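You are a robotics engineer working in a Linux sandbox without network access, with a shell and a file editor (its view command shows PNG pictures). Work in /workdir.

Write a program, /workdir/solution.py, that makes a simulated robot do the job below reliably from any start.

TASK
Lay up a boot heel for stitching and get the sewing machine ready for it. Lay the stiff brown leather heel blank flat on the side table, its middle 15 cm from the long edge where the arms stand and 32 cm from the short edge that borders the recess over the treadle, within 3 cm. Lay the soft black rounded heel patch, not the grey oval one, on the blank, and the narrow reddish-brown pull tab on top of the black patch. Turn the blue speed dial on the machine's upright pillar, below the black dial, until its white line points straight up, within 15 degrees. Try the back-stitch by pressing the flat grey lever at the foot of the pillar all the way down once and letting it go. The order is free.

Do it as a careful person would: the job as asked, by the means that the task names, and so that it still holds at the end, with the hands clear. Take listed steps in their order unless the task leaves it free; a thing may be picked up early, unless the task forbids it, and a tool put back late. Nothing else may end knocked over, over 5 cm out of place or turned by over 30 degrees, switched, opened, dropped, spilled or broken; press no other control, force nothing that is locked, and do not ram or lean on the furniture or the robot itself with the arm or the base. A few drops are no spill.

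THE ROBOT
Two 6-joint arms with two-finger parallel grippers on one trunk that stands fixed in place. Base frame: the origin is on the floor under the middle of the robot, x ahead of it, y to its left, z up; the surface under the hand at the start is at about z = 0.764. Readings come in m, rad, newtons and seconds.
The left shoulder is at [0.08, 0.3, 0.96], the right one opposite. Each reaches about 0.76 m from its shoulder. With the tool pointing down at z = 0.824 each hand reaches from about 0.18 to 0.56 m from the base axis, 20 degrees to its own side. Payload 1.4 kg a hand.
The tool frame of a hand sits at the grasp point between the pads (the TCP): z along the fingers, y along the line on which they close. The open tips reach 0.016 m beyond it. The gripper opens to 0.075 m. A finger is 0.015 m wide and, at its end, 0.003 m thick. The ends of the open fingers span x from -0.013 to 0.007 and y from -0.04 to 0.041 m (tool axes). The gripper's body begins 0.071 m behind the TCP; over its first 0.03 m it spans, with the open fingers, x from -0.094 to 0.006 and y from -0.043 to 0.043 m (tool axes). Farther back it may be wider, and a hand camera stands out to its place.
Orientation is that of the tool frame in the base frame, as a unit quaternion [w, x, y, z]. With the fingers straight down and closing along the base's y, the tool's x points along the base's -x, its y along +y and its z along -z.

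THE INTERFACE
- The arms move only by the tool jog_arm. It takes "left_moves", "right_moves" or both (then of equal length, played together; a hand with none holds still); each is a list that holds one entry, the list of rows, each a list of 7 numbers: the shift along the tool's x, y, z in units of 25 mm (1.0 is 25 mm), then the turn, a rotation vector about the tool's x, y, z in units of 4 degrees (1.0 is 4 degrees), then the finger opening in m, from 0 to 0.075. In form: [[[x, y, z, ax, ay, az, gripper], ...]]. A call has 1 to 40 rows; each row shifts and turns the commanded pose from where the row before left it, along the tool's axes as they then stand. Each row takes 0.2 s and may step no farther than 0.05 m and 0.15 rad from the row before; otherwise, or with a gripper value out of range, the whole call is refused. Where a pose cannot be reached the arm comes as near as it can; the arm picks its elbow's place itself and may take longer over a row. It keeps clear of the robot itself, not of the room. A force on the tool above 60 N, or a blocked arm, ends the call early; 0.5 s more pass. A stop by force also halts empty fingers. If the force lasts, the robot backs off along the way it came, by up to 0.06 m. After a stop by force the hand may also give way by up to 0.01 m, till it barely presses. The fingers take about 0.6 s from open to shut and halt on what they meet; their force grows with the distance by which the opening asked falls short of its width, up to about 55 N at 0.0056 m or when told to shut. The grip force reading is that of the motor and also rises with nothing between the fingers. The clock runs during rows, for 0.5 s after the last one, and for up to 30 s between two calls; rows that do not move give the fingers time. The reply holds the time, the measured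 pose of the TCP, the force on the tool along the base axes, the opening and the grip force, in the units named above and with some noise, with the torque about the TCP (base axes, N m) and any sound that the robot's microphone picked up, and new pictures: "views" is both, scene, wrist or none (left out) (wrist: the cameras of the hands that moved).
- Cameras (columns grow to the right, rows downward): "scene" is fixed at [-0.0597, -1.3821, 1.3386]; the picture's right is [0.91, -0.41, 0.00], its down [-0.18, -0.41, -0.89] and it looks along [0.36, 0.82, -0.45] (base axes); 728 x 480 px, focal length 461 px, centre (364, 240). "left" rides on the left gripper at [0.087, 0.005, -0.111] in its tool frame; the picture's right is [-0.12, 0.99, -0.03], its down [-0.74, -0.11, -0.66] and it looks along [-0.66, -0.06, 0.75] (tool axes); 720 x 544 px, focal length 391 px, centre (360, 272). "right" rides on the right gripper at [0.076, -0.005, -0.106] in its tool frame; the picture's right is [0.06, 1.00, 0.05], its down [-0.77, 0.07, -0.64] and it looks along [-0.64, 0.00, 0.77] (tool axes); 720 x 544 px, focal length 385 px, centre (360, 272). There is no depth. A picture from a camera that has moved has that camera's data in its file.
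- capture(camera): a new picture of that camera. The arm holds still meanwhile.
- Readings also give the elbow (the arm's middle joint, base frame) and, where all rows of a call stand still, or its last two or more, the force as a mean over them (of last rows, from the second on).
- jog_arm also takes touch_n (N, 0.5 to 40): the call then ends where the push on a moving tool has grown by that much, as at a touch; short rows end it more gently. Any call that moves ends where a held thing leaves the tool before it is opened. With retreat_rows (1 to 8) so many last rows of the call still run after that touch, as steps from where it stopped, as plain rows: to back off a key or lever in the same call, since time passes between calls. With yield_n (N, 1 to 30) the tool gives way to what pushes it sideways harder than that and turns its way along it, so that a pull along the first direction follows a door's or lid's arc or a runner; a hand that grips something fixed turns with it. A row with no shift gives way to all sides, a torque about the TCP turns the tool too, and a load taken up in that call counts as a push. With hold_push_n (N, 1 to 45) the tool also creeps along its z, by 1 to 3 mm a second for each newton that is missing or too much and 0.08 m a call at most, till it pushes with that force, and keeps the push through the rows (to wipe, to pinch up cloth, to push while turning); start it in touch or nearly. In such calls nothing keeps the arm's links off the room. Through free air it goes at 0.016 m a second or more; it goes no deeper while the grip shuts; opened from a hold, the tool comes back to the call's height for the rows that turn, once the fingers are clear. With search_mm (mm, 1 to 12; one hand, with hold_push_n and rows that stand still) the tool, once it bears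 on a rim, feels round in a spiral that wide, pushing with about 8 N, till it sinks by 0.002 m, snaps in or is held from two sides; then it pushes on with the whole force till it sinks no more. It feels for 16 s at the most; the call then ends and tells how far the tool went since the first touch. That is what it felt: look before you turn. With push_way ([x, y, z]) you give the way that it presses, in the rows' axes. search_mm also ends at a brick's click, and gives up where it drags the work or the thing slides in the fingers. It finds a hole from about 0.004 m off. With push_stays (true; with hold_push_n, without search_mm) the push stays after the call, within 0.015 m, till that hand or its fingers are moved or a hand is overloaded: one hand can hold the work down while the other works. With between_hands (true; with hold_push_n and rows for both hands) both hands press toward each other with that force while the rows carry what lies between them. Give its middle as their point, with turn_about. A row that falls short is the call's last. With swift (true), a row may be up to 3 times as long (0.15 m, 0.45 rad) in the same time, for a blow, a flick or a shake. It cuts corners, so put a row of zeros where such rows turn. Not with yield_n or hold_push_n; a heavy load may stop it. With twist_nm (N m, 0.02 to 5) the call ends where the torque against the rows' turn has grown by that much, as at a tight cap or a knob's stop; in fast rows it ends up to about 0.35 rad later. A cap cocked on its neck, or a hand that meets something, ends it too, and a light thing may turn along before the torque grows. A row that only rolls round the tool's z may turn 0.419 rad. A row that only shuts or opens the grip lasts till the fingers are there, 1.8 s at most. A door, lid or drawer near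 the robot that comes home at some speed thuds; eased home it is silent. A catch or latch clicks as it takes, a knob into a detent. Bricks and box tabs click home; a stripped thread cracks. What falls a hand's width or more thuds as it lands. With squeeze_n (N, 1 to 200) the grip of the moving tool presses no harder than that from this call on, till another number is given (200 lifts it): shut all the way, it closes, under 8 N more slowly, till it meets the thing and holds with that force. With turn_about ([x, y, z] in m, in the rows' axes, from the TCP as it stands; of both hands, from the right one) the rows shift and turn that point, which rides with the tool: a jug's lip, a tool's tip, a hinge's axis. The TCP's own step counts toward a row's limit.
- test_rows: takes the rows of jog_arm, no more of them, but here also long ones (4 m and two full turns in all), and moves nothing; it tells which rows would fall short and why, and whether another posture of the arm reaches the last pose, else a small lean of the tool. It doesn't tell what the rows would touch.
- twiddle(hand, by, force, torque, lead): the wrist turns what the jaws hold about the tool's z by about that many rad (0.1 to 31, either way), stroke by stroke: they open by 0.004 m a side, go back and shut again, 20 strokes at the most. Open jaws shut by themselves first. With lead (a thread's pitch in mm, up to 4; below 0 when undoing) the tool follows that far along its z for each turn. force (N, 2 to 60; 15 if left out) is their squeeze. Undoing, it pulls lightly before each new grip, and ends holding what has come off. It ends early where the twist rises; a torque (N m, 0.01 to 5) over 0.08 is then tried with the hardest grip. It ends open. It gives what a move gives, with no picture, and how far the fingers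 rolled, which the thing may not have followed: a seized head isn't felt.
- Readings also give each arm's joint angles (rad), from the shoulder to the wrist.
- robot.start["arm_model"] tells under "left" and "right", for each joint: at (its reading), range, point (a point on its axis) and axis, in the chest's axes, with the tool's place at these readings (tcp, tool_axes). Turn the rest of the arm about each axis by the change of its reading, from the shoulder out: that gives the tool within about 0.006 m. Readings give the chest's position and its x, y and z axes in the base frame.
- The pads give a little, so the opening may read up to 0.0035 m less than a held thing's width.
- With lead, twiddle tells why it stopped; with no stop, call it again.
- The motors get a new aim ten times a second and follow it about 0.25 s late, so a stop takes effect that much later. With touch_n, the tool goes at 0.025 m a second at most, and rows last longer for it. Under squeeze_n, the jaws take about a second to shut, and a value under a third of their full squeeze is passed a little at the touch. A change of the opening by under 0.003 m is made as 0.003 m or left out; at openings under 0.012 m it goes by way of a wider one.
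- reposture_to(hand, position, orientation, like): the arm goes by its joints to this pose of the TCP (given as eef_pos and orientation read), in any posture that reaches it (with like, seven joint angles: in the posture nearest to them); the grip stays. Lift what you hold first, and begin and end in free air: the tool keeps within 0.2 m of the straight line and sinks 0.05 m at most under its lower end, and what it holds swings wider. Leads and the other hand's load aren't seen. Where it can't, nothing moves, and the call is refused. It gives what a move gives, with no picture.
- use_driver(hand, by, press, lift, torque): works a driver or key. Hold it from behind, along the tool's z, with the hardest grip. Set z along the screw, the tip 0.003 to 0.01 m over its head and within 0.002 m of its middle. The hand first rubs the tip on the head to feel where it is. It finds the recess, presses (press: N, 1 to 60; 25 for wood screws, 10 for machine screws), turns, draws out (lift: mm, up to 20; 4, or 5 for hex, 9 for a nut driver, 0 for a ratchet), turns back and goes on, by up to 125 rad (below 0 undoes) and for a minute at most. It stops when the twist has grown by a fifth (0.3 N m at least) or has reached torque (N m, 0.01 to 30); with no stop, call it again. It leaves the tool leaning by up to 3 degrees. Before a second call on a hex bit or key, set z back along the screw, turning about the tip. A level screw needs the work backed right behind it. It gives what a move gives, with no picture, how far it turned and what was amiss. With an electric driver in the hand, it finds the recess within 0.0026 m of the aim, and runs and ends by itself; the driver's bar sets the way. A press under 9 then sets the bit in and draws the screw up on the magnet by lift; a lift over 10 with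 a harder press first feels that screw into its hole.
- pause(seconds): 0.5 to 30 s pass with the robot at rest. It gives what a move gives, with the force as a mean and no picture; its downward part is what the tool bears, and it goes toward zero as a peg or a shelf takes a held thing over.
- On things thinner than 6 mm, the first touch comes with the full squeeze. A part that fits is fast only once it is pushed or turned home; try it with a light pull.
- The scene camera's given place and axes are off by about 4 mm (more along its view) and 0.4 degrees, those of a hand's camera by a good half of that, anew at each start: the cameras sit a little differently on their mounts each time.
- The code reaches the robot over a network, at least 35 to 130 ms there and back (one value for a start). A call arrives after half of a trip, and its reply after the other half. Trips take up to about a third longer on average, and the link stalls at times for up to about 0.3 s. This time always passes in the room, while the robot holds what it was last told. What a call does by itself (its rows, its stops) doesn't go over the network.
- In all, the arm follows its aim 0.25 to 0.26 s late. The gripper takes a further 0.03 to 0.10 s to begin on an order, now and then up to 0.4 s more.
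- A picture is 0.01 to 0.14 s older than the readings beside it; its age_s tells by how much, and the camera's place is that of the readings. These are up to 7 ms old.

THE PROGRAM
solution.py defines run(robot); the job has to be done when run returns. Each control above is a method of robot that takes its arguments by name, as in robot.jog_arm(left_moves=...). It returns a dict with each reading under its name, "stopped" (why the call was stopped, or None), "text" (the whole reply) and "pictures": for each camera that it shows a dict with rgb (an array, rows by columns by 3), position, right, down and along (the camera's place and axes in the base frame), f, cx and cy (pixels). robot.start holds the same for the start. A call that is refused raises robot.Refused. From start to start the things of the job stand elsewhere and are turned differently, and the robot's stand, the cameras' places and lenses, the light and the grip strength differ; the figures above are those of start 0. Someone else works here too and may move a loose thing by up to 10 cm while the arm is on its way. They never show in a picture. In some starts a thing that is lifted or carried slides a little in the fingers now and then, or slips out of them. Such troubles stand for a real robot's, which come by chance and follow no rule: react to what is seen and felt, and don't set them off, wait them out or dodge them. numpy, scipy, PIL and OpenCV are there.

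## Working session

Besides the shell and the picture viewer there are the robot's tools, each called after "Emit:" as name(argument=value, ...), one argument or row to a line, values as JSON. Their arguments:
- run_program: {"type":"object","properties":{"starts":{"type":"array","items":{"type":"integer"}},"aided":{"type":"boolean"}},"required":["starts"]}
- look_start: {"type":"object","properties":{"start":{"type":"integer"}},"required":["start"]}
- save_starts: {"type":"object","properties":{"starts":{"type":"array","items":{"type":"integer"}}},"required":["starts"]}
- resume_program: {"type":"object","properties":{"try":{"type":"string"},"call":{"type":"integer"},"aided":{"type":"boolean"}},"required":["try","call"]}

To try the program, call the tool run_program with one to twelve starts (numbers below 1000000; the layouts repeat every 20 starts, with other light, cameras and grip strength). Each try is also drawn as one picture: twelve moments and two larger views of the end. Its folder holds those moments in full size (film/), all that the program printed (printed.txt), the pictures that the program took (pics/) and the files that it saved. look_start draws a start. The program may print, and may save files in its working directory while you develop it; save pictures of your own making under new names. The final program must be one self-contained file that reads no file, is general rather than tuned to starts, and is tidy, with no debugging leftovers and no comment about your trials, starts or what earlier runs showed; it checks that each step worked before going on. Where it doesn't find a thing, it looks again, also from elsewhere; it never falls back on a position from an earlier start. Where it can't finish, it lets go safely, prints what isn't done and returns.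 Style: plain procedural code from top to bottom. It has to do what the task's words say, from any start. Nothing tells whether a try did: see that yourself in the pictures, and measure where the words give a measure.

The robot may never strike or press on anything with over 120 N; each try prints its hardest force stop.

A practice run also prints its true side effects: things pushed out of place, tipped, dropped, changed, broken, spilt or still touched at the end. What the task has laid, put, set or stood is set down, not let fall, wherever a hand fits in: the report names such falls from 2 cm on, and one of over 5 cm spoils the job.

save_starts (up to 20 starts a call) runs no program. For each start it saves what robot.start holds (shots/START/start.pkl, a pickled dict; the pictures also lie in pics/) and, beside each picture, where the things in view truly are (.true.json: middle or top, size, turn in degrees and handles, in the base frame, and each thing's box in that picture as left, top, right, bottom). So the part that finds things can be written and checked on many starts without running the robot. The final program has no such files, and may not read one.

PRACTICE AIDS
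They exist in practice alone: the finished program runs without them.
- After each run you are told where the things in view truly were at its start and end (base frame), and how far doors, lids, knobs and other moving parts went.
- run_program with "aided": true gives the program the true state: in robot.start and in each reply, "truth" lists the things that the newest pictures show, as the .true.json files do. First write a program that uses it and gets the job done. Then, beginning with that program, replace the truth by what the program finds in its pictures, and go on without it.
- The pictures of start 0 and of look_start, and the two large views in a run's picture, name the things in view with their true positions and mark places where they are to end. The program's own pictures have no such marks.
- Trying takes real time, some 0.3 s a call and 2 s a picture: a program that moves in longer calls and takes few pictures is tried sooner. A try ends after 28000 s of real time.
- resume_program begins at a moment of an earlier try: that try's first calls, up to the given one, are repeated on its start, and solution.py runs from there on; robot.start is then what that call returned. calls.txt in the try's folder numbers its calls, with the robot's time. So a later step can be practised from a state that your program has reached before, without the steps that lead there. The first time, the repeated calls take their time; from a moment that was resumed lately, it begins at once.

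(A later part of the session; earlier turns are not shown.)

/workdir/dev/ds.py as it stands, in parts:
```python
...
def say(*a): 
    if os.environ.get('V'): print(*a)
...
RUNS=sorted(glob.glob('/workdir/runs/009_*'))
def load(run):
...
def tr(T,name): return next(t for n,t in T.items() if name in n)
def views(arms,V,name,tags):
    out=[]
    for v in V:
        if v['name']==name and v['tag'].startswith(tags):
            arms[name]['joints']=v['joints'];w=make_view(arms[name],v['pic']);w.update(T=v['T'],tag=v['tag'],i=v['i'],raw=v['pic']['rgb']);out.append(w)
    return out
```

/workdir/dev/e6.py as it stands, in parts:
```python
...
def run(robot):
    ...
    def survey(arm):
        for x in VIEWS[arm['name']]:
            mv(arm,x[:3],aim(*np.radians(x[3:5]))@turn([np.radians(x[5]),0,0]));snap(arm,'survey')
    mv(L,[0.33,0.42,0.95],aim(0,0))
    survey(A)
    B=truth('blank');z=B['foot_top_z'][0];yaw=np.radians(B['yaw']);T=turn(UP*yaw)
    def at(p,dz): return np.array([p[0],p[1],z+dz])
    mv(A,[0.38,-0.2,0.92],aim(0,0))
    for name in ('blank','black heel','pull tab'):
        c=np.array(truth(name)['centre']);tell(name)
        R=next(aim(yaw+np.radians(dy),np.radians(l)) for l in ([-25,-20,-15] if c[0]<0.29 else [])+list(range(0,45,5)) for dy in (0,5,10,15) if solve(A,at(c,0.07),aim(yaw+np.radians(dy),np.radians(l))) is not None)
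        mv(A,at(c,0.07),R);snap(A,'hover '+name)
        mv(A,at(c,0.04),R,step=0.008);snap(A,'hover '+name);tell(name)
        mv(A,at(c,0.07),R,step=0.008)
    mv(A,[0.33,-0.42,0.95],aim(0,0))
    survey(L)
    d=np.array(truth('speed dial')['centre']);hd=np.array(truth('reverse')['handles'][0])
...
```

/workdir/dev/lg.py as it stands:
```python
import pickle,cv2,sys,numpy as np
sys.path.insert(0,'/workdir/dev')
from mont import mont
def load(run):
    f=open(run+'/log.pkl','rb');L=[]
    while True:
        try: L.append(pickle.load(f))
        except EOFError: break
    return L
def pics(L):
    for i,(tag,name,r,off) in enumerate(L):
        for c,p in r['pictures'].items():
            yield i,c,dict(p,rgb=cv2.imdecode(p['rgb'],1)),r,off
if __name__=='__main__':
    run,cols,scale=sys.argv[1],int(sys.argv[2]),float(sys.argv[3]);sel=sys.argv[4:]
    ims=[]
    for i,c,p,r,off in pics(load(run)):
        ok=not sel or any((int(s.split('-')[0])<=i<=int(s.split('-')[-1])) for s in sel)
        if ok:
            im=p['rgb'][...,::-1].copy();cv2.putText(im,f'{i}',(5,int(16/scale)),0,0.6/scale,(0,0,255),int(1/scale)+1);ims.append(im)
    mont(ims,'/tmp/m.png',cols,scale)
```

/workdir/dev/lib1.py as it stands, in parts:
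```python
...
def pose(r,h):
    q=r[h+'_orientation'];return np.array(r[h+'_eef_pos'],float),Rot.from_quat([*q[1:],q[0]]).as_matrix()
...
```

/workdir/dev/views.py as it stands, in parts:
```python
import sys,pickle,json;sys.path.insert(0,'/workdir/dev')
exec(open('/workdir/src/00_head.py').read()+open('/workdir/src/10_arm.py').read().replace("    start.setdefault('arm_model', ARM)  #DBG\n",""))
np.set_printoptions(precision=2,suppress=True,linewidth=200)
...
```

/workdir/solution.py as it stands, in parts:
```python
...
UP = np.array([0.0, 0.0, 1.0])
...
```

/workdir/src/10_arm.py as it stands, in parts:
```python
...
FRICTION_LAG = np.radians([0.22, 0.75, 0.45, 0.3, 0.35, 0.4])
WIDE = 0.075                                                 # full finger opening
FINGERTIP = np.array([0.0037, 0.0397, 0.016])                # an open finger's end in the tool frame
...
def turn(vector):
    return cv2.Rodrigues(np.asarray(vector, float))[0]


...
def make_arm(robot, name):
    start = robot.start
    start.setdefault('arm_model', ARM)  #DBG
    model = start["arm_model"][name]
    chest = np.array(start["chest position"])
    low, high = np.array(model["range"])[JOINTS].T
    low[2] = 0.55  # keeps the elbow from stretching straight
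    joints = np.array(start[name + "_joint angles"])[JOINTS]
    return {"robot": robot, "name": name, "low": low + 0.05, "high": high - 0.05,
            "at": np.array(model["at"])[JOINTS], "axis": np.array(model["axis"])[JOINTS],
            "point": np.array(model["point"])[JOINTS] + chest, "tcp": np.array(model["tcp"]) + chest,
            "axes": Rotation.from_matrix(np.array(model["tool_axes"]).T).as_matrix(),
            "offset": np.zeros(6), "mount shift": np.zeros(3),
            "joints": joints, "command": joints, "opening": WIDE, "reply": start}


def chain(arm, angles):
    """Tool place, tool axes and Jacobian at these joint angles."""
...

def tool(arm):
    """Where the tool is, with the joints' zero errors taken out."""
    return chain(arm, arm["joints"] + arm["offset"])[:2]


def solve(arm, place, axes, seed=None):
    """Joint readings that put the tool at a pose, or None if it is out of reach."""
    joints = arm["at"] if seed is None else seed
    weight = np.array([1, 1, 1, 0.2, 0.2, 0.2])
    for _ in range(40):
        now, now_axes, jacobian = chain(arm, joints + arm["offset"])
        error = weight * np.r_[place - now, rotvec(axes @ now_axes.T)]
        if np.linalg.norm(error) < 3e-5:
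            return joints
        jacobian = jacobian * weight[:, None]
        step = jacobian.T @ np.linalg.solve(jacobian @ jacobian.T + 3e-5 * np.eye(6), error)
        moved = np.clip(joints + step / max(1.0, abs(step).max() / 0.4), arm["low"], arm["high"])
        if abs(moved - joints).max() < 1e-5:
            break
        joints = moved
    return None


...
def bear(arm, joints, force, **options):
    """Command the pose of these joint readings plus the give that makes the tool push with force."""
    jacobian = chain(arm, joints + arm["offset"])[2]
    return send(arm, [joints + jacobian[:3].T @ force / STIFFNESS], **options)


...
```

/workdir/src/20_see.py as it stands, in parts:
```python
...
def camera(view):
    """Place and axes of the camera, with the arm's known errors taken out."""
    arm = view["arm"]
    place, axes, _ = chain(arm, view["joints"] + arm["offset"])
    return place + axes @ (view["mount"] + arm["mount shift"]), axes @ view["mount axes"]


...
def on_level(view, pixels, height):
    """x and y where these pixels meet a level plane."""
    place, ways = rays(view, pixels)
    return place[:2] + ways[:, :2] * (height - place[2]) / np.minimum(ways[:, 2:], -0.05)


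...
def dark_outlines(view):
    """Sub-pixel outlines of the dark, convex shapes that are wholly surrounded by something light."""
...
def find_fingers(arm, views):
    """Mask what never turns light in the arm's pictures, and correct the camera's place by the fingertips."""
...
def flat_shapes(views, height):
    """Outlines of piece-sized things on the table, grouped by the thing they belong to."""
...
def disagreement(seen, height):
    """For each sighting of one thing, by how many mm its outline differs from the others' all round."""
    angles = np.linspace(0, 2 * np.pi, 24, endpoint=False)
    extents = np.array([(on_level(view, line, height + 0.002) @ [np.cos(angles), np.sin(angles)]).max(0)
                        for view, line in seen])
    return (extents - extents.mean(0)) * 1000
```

```bash
cd /workdir && cat > /tmp/c.py <<'E'
exec(open('/workdir/dev/ds.py').read())
D=pickle.load(open('/tmp/D.pkl','rb'))
X={}
def rays(view,pixels):
    arm=view['arm']
    if 'tau' not in view:
        p,R,J=chain(arm,view['joints']);c=R@[-0.02,0,-0.11];view['tau']=-(J[2]+np.cross(J[3:].T,c)[:,2])
    tau=view['tau']
    q=view['joints']+X['j']+(X['g']+X['g2'])*tau/[1,.3,.3,.05,.05,.02]+X['s']*np.tanh(tau/0.003)+(X['b']+X['b2'])*view['dir']+X['gain']*(view['joints']-arm['at'])+X['j0']
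    p,R,_=chain(arm,q);C=p+R@(view['mount']+arm['mount shift']+(X['t']+X['t0'])[:3]*.1);A=R@turn((X['t']+X['t0'])[3:])@view['mount axes']
    u=(pixels-view['centre'])/view['f'];u=u*(1+X['k'][0]+3*X['k'][1]*(u*u).sum(1,keepdims=True))
    return C,np.c_[u,np.ones(len(u))]@A.T
N=dict(j=6,g=6,g2=6,s=6,b=6,b2=6,gain=6,t=6,k=2,j0=6,t0=6)
PR=dict(j=[.3,.3,.3,2,2,2],t=[.4,.4,.4,.15,.15,.15],g2=[.15]*6,b2=[.05]*6,k=[.3,.01])
def res(d):
    run,arm,G,z,T=d;out=[disagreement(s,z).ravel()*0.5 for s in G];a=[]
    for s in G:
        m=np.mean([cv2.minAreaRect(np.float32(on_level(v,l,z+.002)))[0] for v,l in s[:1]],0)
        for n in ('pull tab','blank'):
            if np.linalg.norm(m-tr(T,n)['centre'][:2])<0.05:
                y=np.radians(tr(T,'blank')['yaw']);B=turn(UP*y)[:2,:2]
                e=np.mean([(lambda p:(p.max(0)+p.min(0))/2)(on_level(v,l,z+.002)@B) for v,l in s],0)
                a.append((B@e-tr(T,n)['centre'][:2])*1000)
    return np.concatenate(out),np.concatenate(a)
D=[(run,arm,[[(v,l[::2]) for v,l in s] for s in G],z,T) for run,arm,G,z,T in D]
for own,shared in ((['j','t'],['j0']),(['j','t'],['j0','g']),(['j','t'],['j0','g','b']),(['j','t'],['j0','g','b','s','t0']),(['j','t','g2','b2'],['j0','g','b','s','t0','gain']),(['j','t','k'],['j0','g','b','s','t0'])):
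    no=sum(N[k] for k in own);ns=sum(N[k] for k in shared);xo=np.zeros((len(D),no));xs=np.zeros(ns)
    pr=1/np.radians(np.concatenate([PR[k] for k in own]))
    def F(x,d):
        i=0
        for k in N: X[k]=np.zeros(N[k])
        for k in own+shared: X[k]=x[i:i+N[k]];i+=N[k]
        r,a=res(d);F.r=r*2;F.a=a;return np.r_[r,a*2,x[:no]*pr]
    for it in range(4):
        H=np.zeros((len(D)*no+ns,)*2);g=np.zeros(len(H));rr=[];aa=[]
        for k,d in enumerate(D):
            x=np.r_[xo[k],xs];r=F(x,d);rr.append(F.r.std());aa.append(np.sqrt((F.a**2).mean()))
            if it==3: continue
            J=np.array([(F(x+1e-5*e,d)-r)/1e-5 for e in np.eye(len(x))]).T
            idx=np.r_[k*no:(k+1)*no,len(D)*no:len(H)];H[np.ix_(idx,idx)]+=J.T@J;g[idx]+=J.T@r
        if it==3: break
        H[-ns:,-ns:]+=np.eye(ns)*60**2;g[-ns:]+=xs*60**2
        dx=-np.linalg.solve(H,g);xo+=dx[:-ns].reshape(xo.shape);xs+=dx[-ns:]
    print(own,shared,'rms',np.mean(rr).round(2),'anchor',np.mean(aa).round(2));print('  shared',np.degrees(xs));print('  own sd',np.degrees(xo.std(0)))
    if shared==['j0','g','b','s','t0'] and len(own)==2: print(np.degrees(xo[:,:6]));pickle.dump((xo,xs),open('/tmp/ref.pkl','wb'))
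E
time python3 /tmp/c.py
```

```text
['j', 't'] ['j0'] rms 1.26 anchor 1.91
  shared [ 0.03  0.18 -0.15  0.06  0.01  0.78]
  own sd [0.84 0.38 0.35 1.53 1.33 2.24 0.34 0.32 0.61 0.18 0.14 0.06]
['j', 't'] ['j0', 'g'] rms 1.18 anchor 2.02
  shared [-0.02 -1.18  0.18 -0.01 -0.01  0.72  0.    0.62  0.19  0.14  0.28  0.48]
  own sd [0.84 0.31 0.27 1.56 1.34 2.27 0.32 0.28 0.55 0.17 0.17 0.05]
['j', 't'] ['j0', 'g', 'b'] rms 1.08 anchor 1.91
  shared [-0.03 -0.76 -0.33  0.28 -0.02  0.66  0.    0.49  0.15  0.17  0.26  0.26 -0.11  0.05  0.01 -0.05 -0.02 -0.03]
  own sd [0.84 0.32 0.3  1.55 1.34 2.27 0.39 0.23 0.51 0.14 0.19 0.04]
['j', 't'] ['j0', 'g', 'b', 's', 't0'] rms 1.05 anchor 1.85
  shared [-0.05 -0.44 -0.37  0.36 -0.04  0.48  0.    0.58  0.49  0.18 -0.13  0.71 -0.15  0.03  0.03 -0.05  0.04 -0.07  0.   -0.44 -0.37 -0.03  0.19 -0.23 -0.12  0.86  0.24  0.26  0.14  0.17]
  own sd [0.84 0.32 0.3  1.55 1.33 2.27 0.42 0.21 0.52 0.14 0.2  0.04]
[[ 0.04  0.74 -0.66 -2.36 -0.34  4.15]
 [-0.39 -0.14  0.08  0.31 -1.07 -0.26]
 [-0.68 -0.13 -0.03  1.69 -0.9  -1.19]
 [ 0.35 -0.26 -0.07  0.67  1.23 -1.26]
 [ 0.69 -0.44  0.53  1.16  1.74 -0.2 ]
 [ 0.19 -0.25  0.31  0.56 -0.17 -4.02]
 [ 0.55  0.22 -0.12 -0.57  1.27  1.37]
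 [-0.66  0.    0.2   0.64 -0.84  2.98]
 [ 1.54  0.25 -0.13 -2.79  1.47 -1.27]
 [-1.64 -0.03 -0.14  2.26 -2.58  1.82]]
['j', 't', 'g2', 'b2'] ['j0', 'g', 'b', 's', 't0', 'gain'] rms 0.7 anchor 1.1
  shared [-0.07 -0.32 -0.64  0.   -0.05  0.61  0.    0.39  1.47  0.16  0.36  0.32 -0.14  0.03  0.03 -0.02  0.05  0.02  0.   -0.32 -0.64 -0.11  0.25 -0.24 -0.23  0.82 -0.31  0.22  0.41 -0.1  -0.23 -0.07 -0.21
 -0.06  0.8  -0.18]
  own sd [0.77 0.45 0.27 1.67 1.31 2.21 0.36 0.17 0.34 0.15 0.16 0.04 0.   0.34 0.04 0.15 0.19 0.04 0.03 0.03 0.02 0.04 0.08 0.06]
['j', 't', 'k'] ['j0', 'g', 'b', 's', 't0'] rms 1.05 anchor 1.81
  shared [-0.03 -0.42 -0.48  0.29 -0.03  0.45  0.    0.57  0.86  0.04 -0.18  0.64 -0.15  0.03  0.03 -0.06  0.04 -0.08  0.   -0.42 -0.48 -0.02  0.19 -0.21 -0.46  0.87  0.24  0.26  0.14  0.21]
  own sd [0.83 0.32 0.3  1.55 1.34 2.28 0.37 0.2  0.37 0.14 0.2  0.04 0.18 0.  ]
real	0m27.084s
user	0m33.354s
sys	0m0.064s
```

```bash
cd /workdir && cat >> src/20_see.py <<'E'


def calibrate(arms, views, height):
    """Set the joints' zero errors so that all pictures agree on the flat pieces; return the table's height."""
    spread = np.r_[np.tile(ZERO_SPREAD, len(arms)), 0.01]

    def misfit(guess):
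        for arm, offset in zip(arms, (guess * spread)[:-1].reshape(-1, 6)):
            arm["offset"] = offset
        level = height + guess[-1] * spread[-1]
        return np.concatenate([guess] + [0.2 * disagreement(seen, level).ravel() for seen in groups])

    guess, level = np.zeros(len(spread)), height
    groups = flat_shapes(views, height)
    while sum(len(seen) - 1 for seen in groups) >= 5:
        guess = least_squares(misfit, guess, max_nfev=6).x
        misfit(guess)
        level = height + guess[-1] * spread[-1]
        worst, group, index = max((np.sqrt(np.mean(row ** 2)), group, index) for group, seen in enumerate(groups)
                                  for index, row in enumerate(disagreement(seen, level)))
        say('calibrate', [len(seen) for seen in groups], 'worst %.1f' % worst, np.degrees(guess * spread)[:-1].round(1), 'z %.4f' % level)  #DBG
        if worst < 4:
            return level
        del groups[group][index]
        groups = [seen for seen in groups if len(seen) > 1]
    return None
E
python3 - <<'E'
s=open('/workdir/src/10_arm.py').read()
s=s.replace('WIDE = 0.075','ZERO_SPREAD = np.radians([0.8, 0.3, 0.3, 2.0, 1.5, 2.2])     # how far the joints\' zeros may be off\nWIDE = 0.075')
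open('/workdir/src/10_arm.py','w').write(s)
E
cat > /tmp/a.py <<'E'
exec(open('/workdir/dev/ds.py').read())
import time
xo,xs=pickle.load(open('/tmp/ref.pkl','rb'))
def true_pose(arm,k,q):
    p,R,J=chain(arm,q);c=R@[-0.02,0,-0.11];tau=-(J[2]+np.cross(J[3:].T,c)[:,2])
    return chain(arm,q+xo[k,:6]+xs[:6]+xs[6:12]*tau/[1,.3,.3,.05,.05,.02]+xs[18:24]*np.tanh(tau/0.003))[:2]
for k,run in enumerate(RUNS):
    arms,V=load(run);W={};TT=V[-1]['T'];A=arms['right']
    for n in arms:
        W[n]=views(arms,V,n,('start','survey'));find_fingers(arms[n],W[n])
    T0=W['right'][-1]['T'];z=tr(T0,'blank')['foot_top_z'][0]
    for use in (['right'],['right','left']):
        t=time.time();h=calibrate([arms[n] for n in use],sum([W[n] for n in use],[]),0.76);o=[]
        for v in [v for v in V if v['tag'].startswith('hover')][1::2]:
            p,R=true_pose(A,k,v['joints']);P,Q,_=chain(A,v['joints']+A['offset'])
            o.append([((P[2]-h)-(p[2]-z))*1000,np.degrees(Q[2,1]-R[2,1])])
        o=np.array(o).T
        print(run[-3:],len(use),'dz %.1f'%((h-z)*1000),'height err',o[0].round(1),'roll err',o[1].round(1),np.degrees(np.concatenate([arms[n]['offset'] for n in use])).round(1),'%.1fs'%(time.time()-t))
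E
python3 /tmp/a.py
```

```text
101 1 dz -4.0 height err [3.8 9.6 7.3] roll err [0.9 0.8 0.4] [-0.   0.1 -0.  -4.1 -0.4  4.8] 0.2s
101 2 dz -7.2 height err [3.7 8.1 6.3] roll err [0.6 0.4 0.2] [ 0.7  0.5  0.  -4.  -0.4  4.4 -2.2  0.9  0.3 -1.7 -1.3 -0.9] 0.5s
103 1 dz -1.0 height err [-2.3 -1.1 -2. ] roll err [-0.5  0.3  0.2] [-0.   0.   0.1  0.1 -1.2  0.5] 0.2s
103 2 dz -0.5 height err [-2.7 -1.2 -2.2] roll err [-0.1  0.2  0.2] [-0.2  0.   0.   0.1 -1.2 -0.  -0.6  0.2  0.2  0.5  0.   1.1] 0.4s
104 1 dz -2.9 height err [-0.5 -0.6 -1. ] roll err [-0.1 -0.   0.1] [-0.   0.1  0.2  1.7 -1.  -0.7] 0.2s
104 2 dz -2.2 height err [-0.7 -0.8 -1.2] roll err [-0.   0.   0.1] [-2.2  0.   0.2  1.8 -1.  -0.4  2.2 -0.1  0.2 -2.6  2.2  2.1] 0.4s
108 1 dz -4.4 height err [-1.5 -1.3 -1.5] roll err [-0.3  0.1  0.2] [-0.   0.1  0.2  0.4  1.1 -0.7] 0.2s
108 2 dz -3.3 height err [-1.7 -1.3 -1.5] roll err [-0.3  0.1  0.2] [-0.3  0.1  0.1  0.6  1.1 -0.8  0.4  0.2  0.2 -0.8 -0.1  2.7] 0.5s
112 1 dz -0.8 height err [-2.4 -1.7 -1.7] roll err [-0.1  0.1  0.1] [ 0.  -0.1  0.2  1.7  1.6  0.5] 0.2s
112 2 dz -0.2 height err [-2.3 -1.4 -1.5] roll err [-0.1  0.1  0.1] [-0.1 -0.1  0.1  1.8  1.6  0.3 -0.2  0.4  0.4 -0.4 -1.4 -0.4] 0.4s
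113 1 dz -1.1 height err [-1.9 -1.5 -2. ] roll err [-0.8 -0.  -0.1] [ 0.   0.   0.1  0.7 -0.1 -3. ] 0.2s
113 2 dz -1.5 height err [-1.8 -1.6 -2. ] roll err [-0.8 -0.  -0.1] [ 0.   0.   0.2  0.6 -0.1 -3.   1.1 -0.1 -0.1 -2.3 -1.2  0.6] 0.4s
115 1 dz -4.8 height err [2.  3.6 2.2] roll err [0.1 0.6 0.3] [ 0.   0.1  0.1 -1.3  1.2  2.4] 0.2s
115 2 dz -3.5 height err [2.3 4.3 2.5] roll err [0.4 0.7 0.4] [ 1.2 -0.1 -0.  -1.2  1.1  2.  -2.4  0.9  0.3  2.5 -0.   0.9] 0.4s
116 1 dz -0.4 height err [-1.9 -0.1 -1. ] roll err [-0.5  0.4  0.1] [-0.   0.   0.1  0.6 -0.8  4. ] 0.2s
116 2 dz -0.5 height err [-2.  -0.4 -1.2] roll err [-0.5  0.3  0.1] [-0.2  0.1  0.1  0.6 -0.8  3.9 -0.3  0.1  0.1  0.8  0.5 -1.3] 0.4s
117 1 dz -6.1 height err [7.8 8.  5.2] roll err [1.3 1.1 0.5] [-0.  -0.   0.2 -4.   1.4 -0.4] 0.2s
117 2 dz -4.9 height err [8.  8.2 5.5] roll err [1.3 1.1 0.5] [ 2.4 -0.2  0.1 -3.8  1.3 -0.5 -2.   0.5  0.2  1.6  1.5  0.2] 0.5s
119 1 dz -0.2 height err [-3.  -1.7 -2.2] roll err [-0.2  0.1  0.1] [-0.  -0.   0.1  2.3 -2.7  2.5] 0.2s
119 2 dz 0.3 height err [-3.6 -2.6 -2.9] roll err [-0.4 -0.  -0. ] [-2.   0.1  0.   2.5 -2.6  2.3 -0.2 -0.1  0.1 -0.3 -2.   2.9] 0.5s
```

```bash
cd /workdir && python3 - <<'E'
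s=open('/tmp/c.py').read()
s=s.replace("C=p+R@(","C=p+X['bt']*.25+R@(X['tt']*.25+")
s=s.replace("q=view['joints']+X['j']","q=view['joints']+X['J']+X['j']")
s=s.replace("p,R,_=chain(arm,q);","p,R,_=chain(arm,q);R=chain(arm,q+X['jr'])[1]@turn(X['tr']);")
s=s.replace("N=dict(","N=dict(J=6,bt=3,tt=3,tr=3,jr=6,").replace("PR=dict(","PR=dict(J=[3]*6,bt=[3]*3,tt=[3]*3,tr=[3]*3,jr=[.01,.01,.01,3,3,3],")
a=s.index("for own,shared in");b=s.index("\n",a)
s=s[:a]+"for own,shared in ((['J','t'],['g','b']),(['j','bt','t'],['g','b']),(['j','tt','t'],['g','b']),(['j','tr','t'],['g','b']),(['j','jr','t'],['g','b'])):"+s[b:]
s=s[:s.index("    if shared==")]+"    print(np.degrees(xo[[0,2,8,9],:-6]))\n"
open('/tmp/c2.py','w').write(s)
E
time python3 /tmp/c2.py
```

```text
['J', 't'] ['g', 'b'] rms 1.08 anchor 1.89
  shared [ 0.    0.46  0.02  0.21  0.26  0.21 -0.11  0.05  0.01 -0.05 -0.02 -0.03]
  own sd [0.89 0.47 0.51 1.43 1.35 2.26 0.39 0.25 0.52 0.15 0.18 0.04]
[[-0.01  0.42 -1.48 -1.71 -0.35  4.86]
 [-0.77 -0.95 -0.18  1.87 -0.95 -0.47]
 [ 1.58 -0.29 -0.62 -2.36  1.52 -0.56]
 [-1.77 -0.7  -0.44  2.56 -2.62  2.53]]
['j', 'bt', 't'] ['g', 'b'] rms 0.58 anchor 0.17
  shared [ 0.    0.38  0.02  0.19  0.23  0.05 -0.1   0.02 -0.02 -0.04 -0.04  0.07]
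  own sd [0.28 0.22 0.2  2.12 1.33 2.25 2.03 0.89 0.74 0.22 0.16 0.29 0.08 0.11 0.03]
[[ 0.11  0.07 -0.18 -3.86 -0.37  4.89 -3.25 -1.37  1.65]
 [-0.03 -0.03  0.43  1.55 -0.93  0.06  2.6  -0.81  1.19]
 [ 0.6  -0.13  0.09 -3.78  1.44 -0.51 -3.17  0.29  1.67]
 [-0.28 -0.31 -0.16  2.58 -2.66  2.87  2.46 -2.23 -0.22]]
['j', 'tt', 't'] ['g', 'b'] rms 1.07 anchor 1.81
  shared [ 0.    0.36 -0.37  0.22  0.18  0.33 -0.11  0.05  0.02 -0.04 -0.   -0.01]
  own sd [0.82 0.4  0.33 1.55 1.34 2.29 0.27 0.2  0.67 0.   0.   0.   0.15 0.24 0.01]
[[-0.05  0.57 -0.78 -2.13 -0.37  4.85 -0.38  0.38 -0.46]
 [-0.62 -0.69 -0.16  2.08 -0.86 -0.78  0.45 -0.25  1.04]
 [ 1.45  0.34 -0.47 -2.45  1.53 -0.62  0.22  0.15 -1.66]
 [-1.69 -0.47 -0.17  2.54 -2.57  2.43  0.17  0.38  0.31]]
['j', 'tr', 't'] ['g', 'b'] rms 1.07 anchor 1.85
  shared [ 0.    0.37 -0.59  0.33  0.25  0.25 -0.12  0.07  0.02 -0.04 -0.01  0.  ]
  own sd [0.84 0.33 0.3  1.55 1.33 1.96 0.2  0.33 0.79 0.36 0.17 0.52 0.03 0.09 0.02]
[[-0.02  0.48 -0.81 -1.89 -0.35  5.02 -0.02  0.07 -0.12]
 [-0.68 -0.55 -0.11  2.15 -0.88 -0.61  0.18 -0.59 -0.  ]
 [ 1.52 -0.12 -0.21 -2.33  1.49 -0.48 -0.04 -0.16 -0.11]
 [-1.72 -0.37 -0.24  2.74 -2.6   3.3   0.58  0.05 -0.77]]
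['j', 'jr', 't'] ['g', 'b'] rms 1.04 anchor 1.68
  shared [ 0.    0.34 -0.56  0.35  0.21  0.29 -0.12  0.06  0.02 -0.03 -0.03  0.06]
  own sd [0.88 0.32 0.34 1.07 1.58 1.93 0.   0.   0.   0.79 0.54 0.65 0.46 0.18 0.48 0.11 0.14 0.02]
[[-0.09  0.37 -0.79 -1.05 -0.72  5.13  0.   -0.   -0.   -1.44  0.35  0.09]
 [-0.69 -0.52  0.    1.76 -0.57 -0.27 -0.    0.    0.    0.44 -0.48 -0.13]
 [ 1.6  -0.01 -0.44 -1.39  2.03  0.5   0.   -0.   -0.   -1.22 -0.74 -0.76]
 [-1.88 -0.4  -0.12  2.29 -3.6   2.17 -0.    0.    0.    0.66  1.35  0.22]]
real	0m30.149s
user	0m30.255s
sys	0m0.072s
```

```bash
cd /workdir && python3 - <<'E'
s=open('/tmp/c2.py').read()
s=s.replace("C=p+X['bt']*.25+","C=p+X['bt']*.25+X['bs']*.0573+arm['tcp']-chain(arm,arm['at']+X['j'])[0]+").replace("N=dict(","N=dict(bs=3,").replace("PR=dict(","PR=dict(bs=[3]*3,")
a=s.index("for own,shared in");b=s.index("\n",a)
s=s[:a]+"for own,shared in ((['j','t'],['k']),(['j','t'],['g','b']),(['j','bs','t'],['k']),(['j','bs','t'],['g']),(['j','bs','t'],['g','b']),(['j','bs','t'],['g','b','s','t0'])):"+s[b:]
s=s[:s.index("    print(np.degrees(xo[[")]+"    if shared==['g','b'] and len(own)==3: print(np.degrees(xo[:,:9]));pickle.dump((xo,xs),open('/workdir/dev/ref.pkl','wb'))\n"
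open('/tmp/c3.py','w').write(s)
E
time python3 /tmp/c3.py
```

```text
['j', 't'] ['k'] rms 0.79 anchor 0.64
  shared [0.42 0.06]
  own sd [0.31 0.24 0.26 2.14 1.32 2.22 0.36 0.16 0.31 0.11 0.12 0.06]
['j', 't'] ['g', 'b'] rms 0.67 anchor 0.5
  shared [ 0.    0.2  -0.5   0.23  0.01  0.05 -0.11  0.05 -0.02 -0.04 -0.03  0.12]
  own sd [0.34 0.16 0.23 2.15 1.31 2.25 0.26 0.15 0.37 0.09 0.12 0.05]
['j', 'bs', 't'] ['k'] rms 0.75 anchor 0.34
  shared [0.42 0.06]
  own sd [0.27 0.28 0.25 2.12 1.33 2.22 1.12 0.87 0.93 0.33 0.17 0.32 0.1  0.1  0.04]
['j', 'bs', 't'] ['g'] rms 0.7 anchor 0.24
  shared [ 0.    0.36 -0.07  0.19  0.32  0.1 ]
  own sd [0.27 0.24 0.2  2.11 1.32 2.23 1.06 0.86 0.93 0.29 0.17 0.27 0.1  0.1  0.03]
['j', 'bs', 't'] ['g', 'b'] rms 0.58 anchor 0.18
  shared [ 0.    0.33 -0.4   0.28  0.18  0.04 -0.1   0.04 -0.01 -0.04 -0.03  0.07]
  own sd [0.27 0.22 0.2  2.11 1.32 2.25 0.92 0.77 0.96 0.23 0.16 0.3  0.08 0.11 0.03]
[[ 0.09  0.15 -0.14 -3.6  -0.37  4.9   1.28 -0.67  2.88]
 [ 0.   -0.21  0.09  0.51 -1.11  0.45  0.08  0.26  3.4 ]
 [-0.03  0.01  0.51  1.8  -0.93  0.07  0.74 -1.05  3.44]
 [ 0.55  0.16  0.3   0.63  1.14 -0.54  1.88 -0.76  4.57]
 [ 0.45 -0.55  0.15  2.2   1.62  0.51 -0.55 -0.74  3.23]
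 [-0.01 -0.39 -0.05  1.36 -0.17 -3.14 -0.26 -0.33  1.13]
 [ 0.02 -0.05 -0.19 -0.5   1.25  2.06 -0.67  1.28  3.08]
 [ 0.02 -0.26  0.05  1.09 -0.87  3.8  -1.34  0.34  1.65]
 [ 0.6  -0.1   0.15 -3.53  1.43 -0.5  -0.05  0.3   3.32]
 [-0.27 -0.25 -0.1   2.84 -2.65  2.87 -0.31 -1.38  2.  ]]
['j', 'bs', 't'] ['g', 'b', 's', 't0'] rms 0.54 anchor 0.13
  shared [ 0.    0.72 -0.44  0.36  0.04  0.45 -0.12  0.02 -0.   -0.05 -0.01  0.01  0.   -1.18  0.32 -0.05  0.09 -0.16  0.09  0.86  0.13  0.17  0.08  0.34]
  own sd [0.26 0.19 0.21 2.1  1.32 2.26 0.8  0.68 0.95 0.2  0.15 0.25 0.08 0.12 0.03]
real	0m44.327s
user	0m47.146s
sys	0m0.043s
```

```bash
cd /workdir && python3 - <<'E'
s=open('/workdir/src/10_arm.py').read()
s=s.replace('[0.8, 0.3, 0.3, 2.0, 1.5, 2.2]','[0.3, 0.3, 0.3, 2.2, 2.0, 2.2]')
s=s.replace('"offset": np.zeros(6), "mount shift"','"offset": np.zeros(6), "shift": np.zeros(3), "mount shift"')
s=s.replace('''def tool(arm):
    """Where the tool is, with the joints' zero errors taken out."""
    return chain(arm, arm["joints"] + arm["offset"])[:2]
''','''def set_zero_errors(arm, offset):
    """The joints' zeros are off by this much, while the tool's place reads true in the rest pose."""
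    arm["offset"] = offset
    arm["shift"] = arm["tcp"] - chain(arm, arm["at"] + offset)[0]


def actual(arm, joints):
    """Tool place, tool axes and Jacobian at these readings, with the zero errors taken out."""
    place, axes, jacobian = chain(arm, joints + arm["offset"])
    return place + arm["shift"], axes, jacobian


def tool(arm):
    return actual(arm, arm["joints"])[:2]
''')
s=s.replace('now, now_axes, jacobian = chain(arm, joints + arm["offset"])','now, now_axes, jacobian = actual(arm, joints)')
s=s.replace('jacobian = chain(arm, joints + arm["offset"])[2]','jacobian = actual(arm, joints)[2]')
open('/workdir/src/10_arm.py','w').write(s)
s=open('/workdir/src/20_see.py').read()
s=s.replace('chain(arm, view["joints"] + arm["offset"])','actual(arm, view["joints"])').replace('arm["offset"] = offset','set_zero_errors(arm, offset)')
open('/workdir/src/20_see.py','w').write(s)
s=open('/tmp/a.py').read()
s=s.replace("/tmp/ref.pkl","/workdir/dev/ref.pkl")
s=s.replace("    return chain(arm,q+xo[k,:6]+xs[:6]+xs[6:12]*tau/[1,.3,.3,.05,.05,.02]+xs[18:24]*np.tanh(tau/0.003))[:2]","    p,R,_=chain(arm,q+xo[k,:6]+xs[:6]*tau/[1,.3,.3,.05,.05,.02]);return p+xo[k,6:9]*.0573+arm['tcp']-chain(arm,arm['at']+xo[k,:6])[0],R")
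s=s.replace("t=time.time();","t=time.time();[set_zero_errors(a,np.zeros(6)) for a in arms.values()];")
open('/tmp/a.py','w').write(s)
E
python3 /tmp/a.py
```

```text
101 1 dz -1.1 height err [-2.1  0.2 -0.7] roll err [0.3 0.3 0.1] [-0.   0.  -0.  -4.1 -0.4  4.8] 0.2s
101 2 dz -0.6 height err [-4.4 -3.4 -3.9] roll err [-0.1 -0.  -0.1] [ 0.4  0.3 -0.1 -3.7 -0.3  4.7 -0.5  0.6  0.5 -1.4 -1.2 -0.5] 0.6s
103 1 dz -0.6 height err [-1.5 -0.6 -1.1] roll err [0.  0.3 0.1] [-0.   0.1  0.1  0.1 -1.2  0.5] 0.2s
103 2 dz 0.2 height err [-1.7 -0.4 -0.9] roll err [0.1 0.2 0.1] [ 0.3 -0.   0.1  0.2 -1.1  0.3  0.  -0.   0.3  0.9  0.   1.4] 0.5s
104 1 dz -3.3 height err [4.  3.8 3. ] roll err [0.3 0.3 0.2] [-0.   0.1  0.2  1.7 -1.  -0.7] 0.2s
104 2 dz -1.9 height err [2.8 2.6 2. ] roll err [0.2 0.2 0.1] [-0.3 -0.   0.3  1.9 -1.  -0.3  0.6  0.2  0.1 -2.4  2.4  2.2] 0.5s
108 1 dz -3.3 height err [-0.4  0.6  0.1] roll err [0.4 0.3 0.1] [-0.   0.2  0.2  0.4  1.1 -0.7] 0.2s
108 2 dz -2.6 height err [-0.9 -0.1 -0.5] roll err [0.3 0.2 0.1] [ 0.2  0.2  0.2  0.5  1.1 -0.7  0.1  0.3  0.2 -0.7 -0.   2.8] 0.5s
112 1 dz -2.1 height err [1.7 2.5 2.4] roll err [0.  0.1 0. ] [ 0.  -0.1  0.2  1.7  1.6  0.6] 0.2s
112 2 dz -0.8 height err [1.3 2.2 2.2] roll err [-0.   0.1  0. ] [ 0.5 -0.2  0.   2.   1.6  0.6 -0.3  0.7  0.6 -0.5 -0.9 -0.1] 0.5s
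113 1 dz -1.1 height err [1.8 2.  1.7] roll err [-0.1  0.1 -0.1] [ 0.   0.   0.2  0.6 -0.1 -3. ] 0.2s
113 2 dz -1.2 height err [1.9 2.1 1.8] roll err [-0.   0.1 -0.1] [ 0.   0.   0.1  0.6 -0.1 -3.1  0.  -0.  -0.1 -3.9 -1.6  0.2] 0.4s
115 1 dz -3.0 height err [0.4 0.9 0.1] roll err [0.2 0.4 0.2] [ 0.   0.1  0.1 -1.3  1.2  2.4] 0.2s
115 2 dz -1.3 height err [-0.5  0.1 -0.8] roll err [0.3 0.4 0.1] [ 0.5  0.   0.1 -1.2  1.2  2.  -0.   0.7  0.5  3.5  0.4  1.7] 0.5s
116 1 dz -0.4 height err [0.6 1.4 1. ] roll err [0.  0.3 0. ] [-0.   0.   0.1  0.6 -0.8  4. ] 0.2s
116 2 dz -0.2 height err [0.3 0.9 0.6] roll err [-0.1  0.2 -0. ] [ 0.1  0.1  0.1  0.6 -0.8  4.   0.   0.1  0.1  0.9  0.5 -1.1] 0.5s
117 1 dz -3.2 height err [ 0.2  0.2 -0.8] roll err [0.6 0.5 0.2] [-0.   0.   0.2 -4.1  1.4 -0.5] 0.2s
117 2 dz -2.3 height err [-1.1 -1.1 -1.7] roll err [0.3 0.3 0.1] [ 0.3  0.1  0.2 -3.9  1.4 -0.5  0.2  0.2  0.2  2.3  1.4  0.4] 0.5s
119 1 dz -2.1 height err [3.9 4.9 4.5] roll err [ 0.2  0.1 -0. ] [-0.  -0.   0.1  2.3 -2.7  2.5] 0.3s
119 2 dz -1.4 height err [2.7 3.4 3.1] roll err [-0.1 -0.  -0.1] [-0.1  0.1  0.1  2.5 -2.6  2.7 -0.7  0.1  0.2 -0.5 -1.9  3. ] 0.6s
```

```bash
cd /workdir && cat >> dev/ds.py <<'E'
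def prep(run):
    arms,V=load(run);W={}
    for n in arms:
        W[n]=views(arms,V,n,('start','survey'));find_fingers(arms[n],W[n])
    h=calibrate(list(arms.values()),W['right']+W['left'],0.76)
    return arms,V,W,h
E
cat > /tmp/a.py <<'E'
exec(open('/workdir/dev/ds.py').read())
import matplotlib;matplotlib.use('Agg');import matplotlib.pyplot as plt
fig,ax=plt.subplots(3,1,figsize=(10,14))
for k,run in enumerate(RUNS):
    arms,V,W,h=prep(run)
    for a,n,dz in zip(ax,('blank','black heel','pull tab'),(.003,.002,.002)):
        for w in views(arms,V,'right',('hover '+n,)):
            y=np.radians(tr(w['T'],'blank')['yaw']);c=np.array(tr(w['T'],n)['centre'][:2])
            for l in dark_outlines(w):
                p=(on_level(w,l,h+dz)-c)@turn(UP*y)[:2,:2]*1000;m=(p.max(0)+p.min(0))/2
                if abs(m).max()<15 and np.ptp(p[:,0])>60: a.plot(*(p-m).T,lw=.5);print(n[:5],m.round(1),np.ptp(p,axis=0).round(1),end=' ')
        a.set_aspect(1);a.set_xticks(range(-70,71,5));a.set_yticks(range(-35,36,5));a.grid(True)
    print()
plt.tight_layout();plt.savefig('/tmp/m.png',dpi=80)
E
python3 /tmp/a.py
```

```text
Traceback (most recent call last):
  File "/tmp/a.py", line 2, in <module>
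    import matplotlib;matplotlib.use('Agg');import matplotlib.pyplot as plt
    ^^^^^^^^^^^^^^^^^
ModuleNotFoundError: No module named 'matplotlib'
```

View /tmp/m.png

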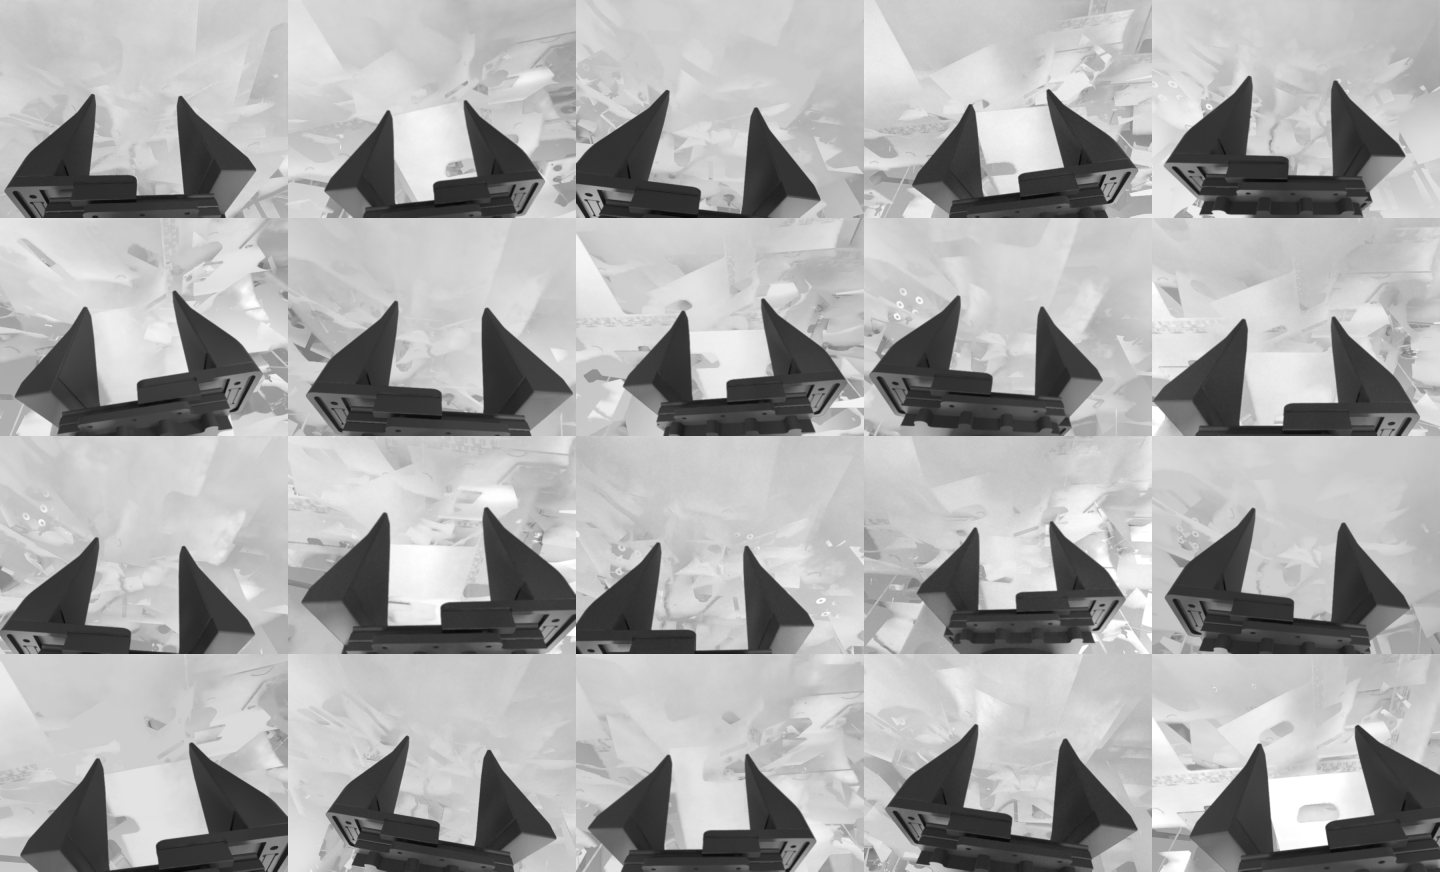

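```bash
cd /workdir && cat > /tmp/a.py <<'E'
exec(open('/workdir/dev/ds.py').read())
im=np.full((3,320,560,3),255,np.uint8);P={}
for k,run in enumerate(RUNS):
    arms,V,W,h=prep(run)
    for a,n,dz in zip(im,('blank','black heel','pull tab'),(.003,.002,.002)):
        for w in views(arms,V,'right',('hover '+n,)):
            y=np.radians(tr(w['T'],'blank')['yaw']);c=np.array(tr(w['T'],n)['centre'][:2])
            for l in dark_outlines(w):
                p=(on_level(w,l,h+dz)-c)@turn(UP*y)[:2,:2]*1000;m=(p.max(0)+p.min(0))/2
                if abs(m).max()<15 and np.ptp(p[:,0])>60: cv2.polylines(a,[np.int32((p-m)*4+[280,160])],True,(0,0,0));print(n[:5],m.round(1),np.ptp(p,axis=0).round(1),end=' ');P.setdefault(n,[]).append(p-m)
    print()
cv2.imwrite('/tmp/m.png',np.hstack(im))
for n in P:
    acc=np.zeros((800,1400))
    for p in P[n]: acc+=cv2.fillPoly(np.zeros((800,1400),np.uint8),[np.int32(p*10+[700,400])],1)
    acc=(acc+(acc[:,::-1] if n=='blank' else acc[::-1]))/2
    c=cv2.findContours(np.uint8(acc>len(P[n])/2),0,1)[0][0];print(n,((cv2.approxPolyDP(c,5,True)[:,0]-[700,400])/10).tolist())
E
python3 /tmp/a.py
```

```text
blank [-2.6  1.9] [115.7  66.3] blank [-2.9  1.5] [115.6  66.2] black [-2.2  1.8] [108.7  65.7] pull  [-0.7 -0.6] [133.5  28.7] 
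black [0.3 0.7] [102.4  64.6] black [-0.  -0.1] [103.   64.3] pull  [-0.3  0.6] [130.3  29.3] pull  [-0.3  0.3] [130.3  29.2] 
black [1.2 0.7] [101.9  63.3] 
black [ 1.4 -0.9] [100.6  62.7] black [0.2 1.3] [100.6  62.6] pull  [-0.5 -1.7] [130.3  28.3] 
blank [0.1 1. ] [114.5  65.1] blank [-0.  -0.3] [114.  65.] black [0.2 2. ] [100.2  61.9] black [-0.3  0.7] [99.8 61.6] pull  [ 0.6 -1.3] [129.8  31.1] 
black [ 0.1 -0.9] [100.1  62. ] black [-0.6  1.1] [100.4  62.1] pull  [ 0.5 -0.9] [130.8  28.1] pull  [-0.1  1.3] [130.3  28.2] 
blank [-4.2  0.8] [117.   66.8] blank [-3.1  0.1] [117.7  67.2] black [1.2 0.7] [101.3  62.8] black [-0.4  2.3] [101.7  62.9] pull  [ 0.2 -0.4] [130.8  28.1] pull  [-0.4 -0.5] [130.2  28.1] 
black [0.7 2. ] [102.3  62.6] 
black [4.  1.6] [104.3  65.7] pull  [ 1.5 -1.8] [133.9  29.8] 
black [2.8 3. ] [103.6  63.4] 
blank [[-57.3, -25.7], [-57.8, -20.8], [-50.5, 10.3], [-47.0, 20.0], [-43.7, 24.3], [-37.6, 29.1], [-30.1, 32.2], [-22.5, 32.8], [27.8, 32.5], [37.5, 29.1], [44.3, 23.6], [48.1, 17.8], [52.9, 0.3], [57.8, -21.9], [57.2, -25.7], [54.9, -29.2], [50.2, -32.0], [46.5, -32.6], [-46.6, -32.6], [-50.3, -32.0], [-54.0, -30.0]]
black heel [[-44.3, -29.1], [-49.3, -14.5], [-50.7, 2.1], [-49.8, 11.6], [-48.3, 18.2], [-44.3, 29.0], [-43.4, 29.8], [-23.2, 31.3], [1.2, 29.9], [34.1, 24.3], [42.4, 22.2], [45.0, 20.0], [49.2, 10.8], [50.8, -1.3], [48.9, -11.8], [45.0, -20.1], [43.4, -21.8], [22.6, -26.8], [-7.2, -30.8], [-33.2, -31.1], [-42.5, -30.2]]
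pull tab [[-65.2, -2.9], [-64.5, 7.4], [-63.0, 12.6], [-61.6, 13.5], [19.2, 14.0], [60.6, 13.4], [63.1, 12.0], [65.1, 1.8], [64.8, -4.9], [63.2, -11.8], [62.4, -13.0], [60.6, -13.5], [19.2, -14.1], [-61.6, -13.6], [-63.3, -11.9]]
```

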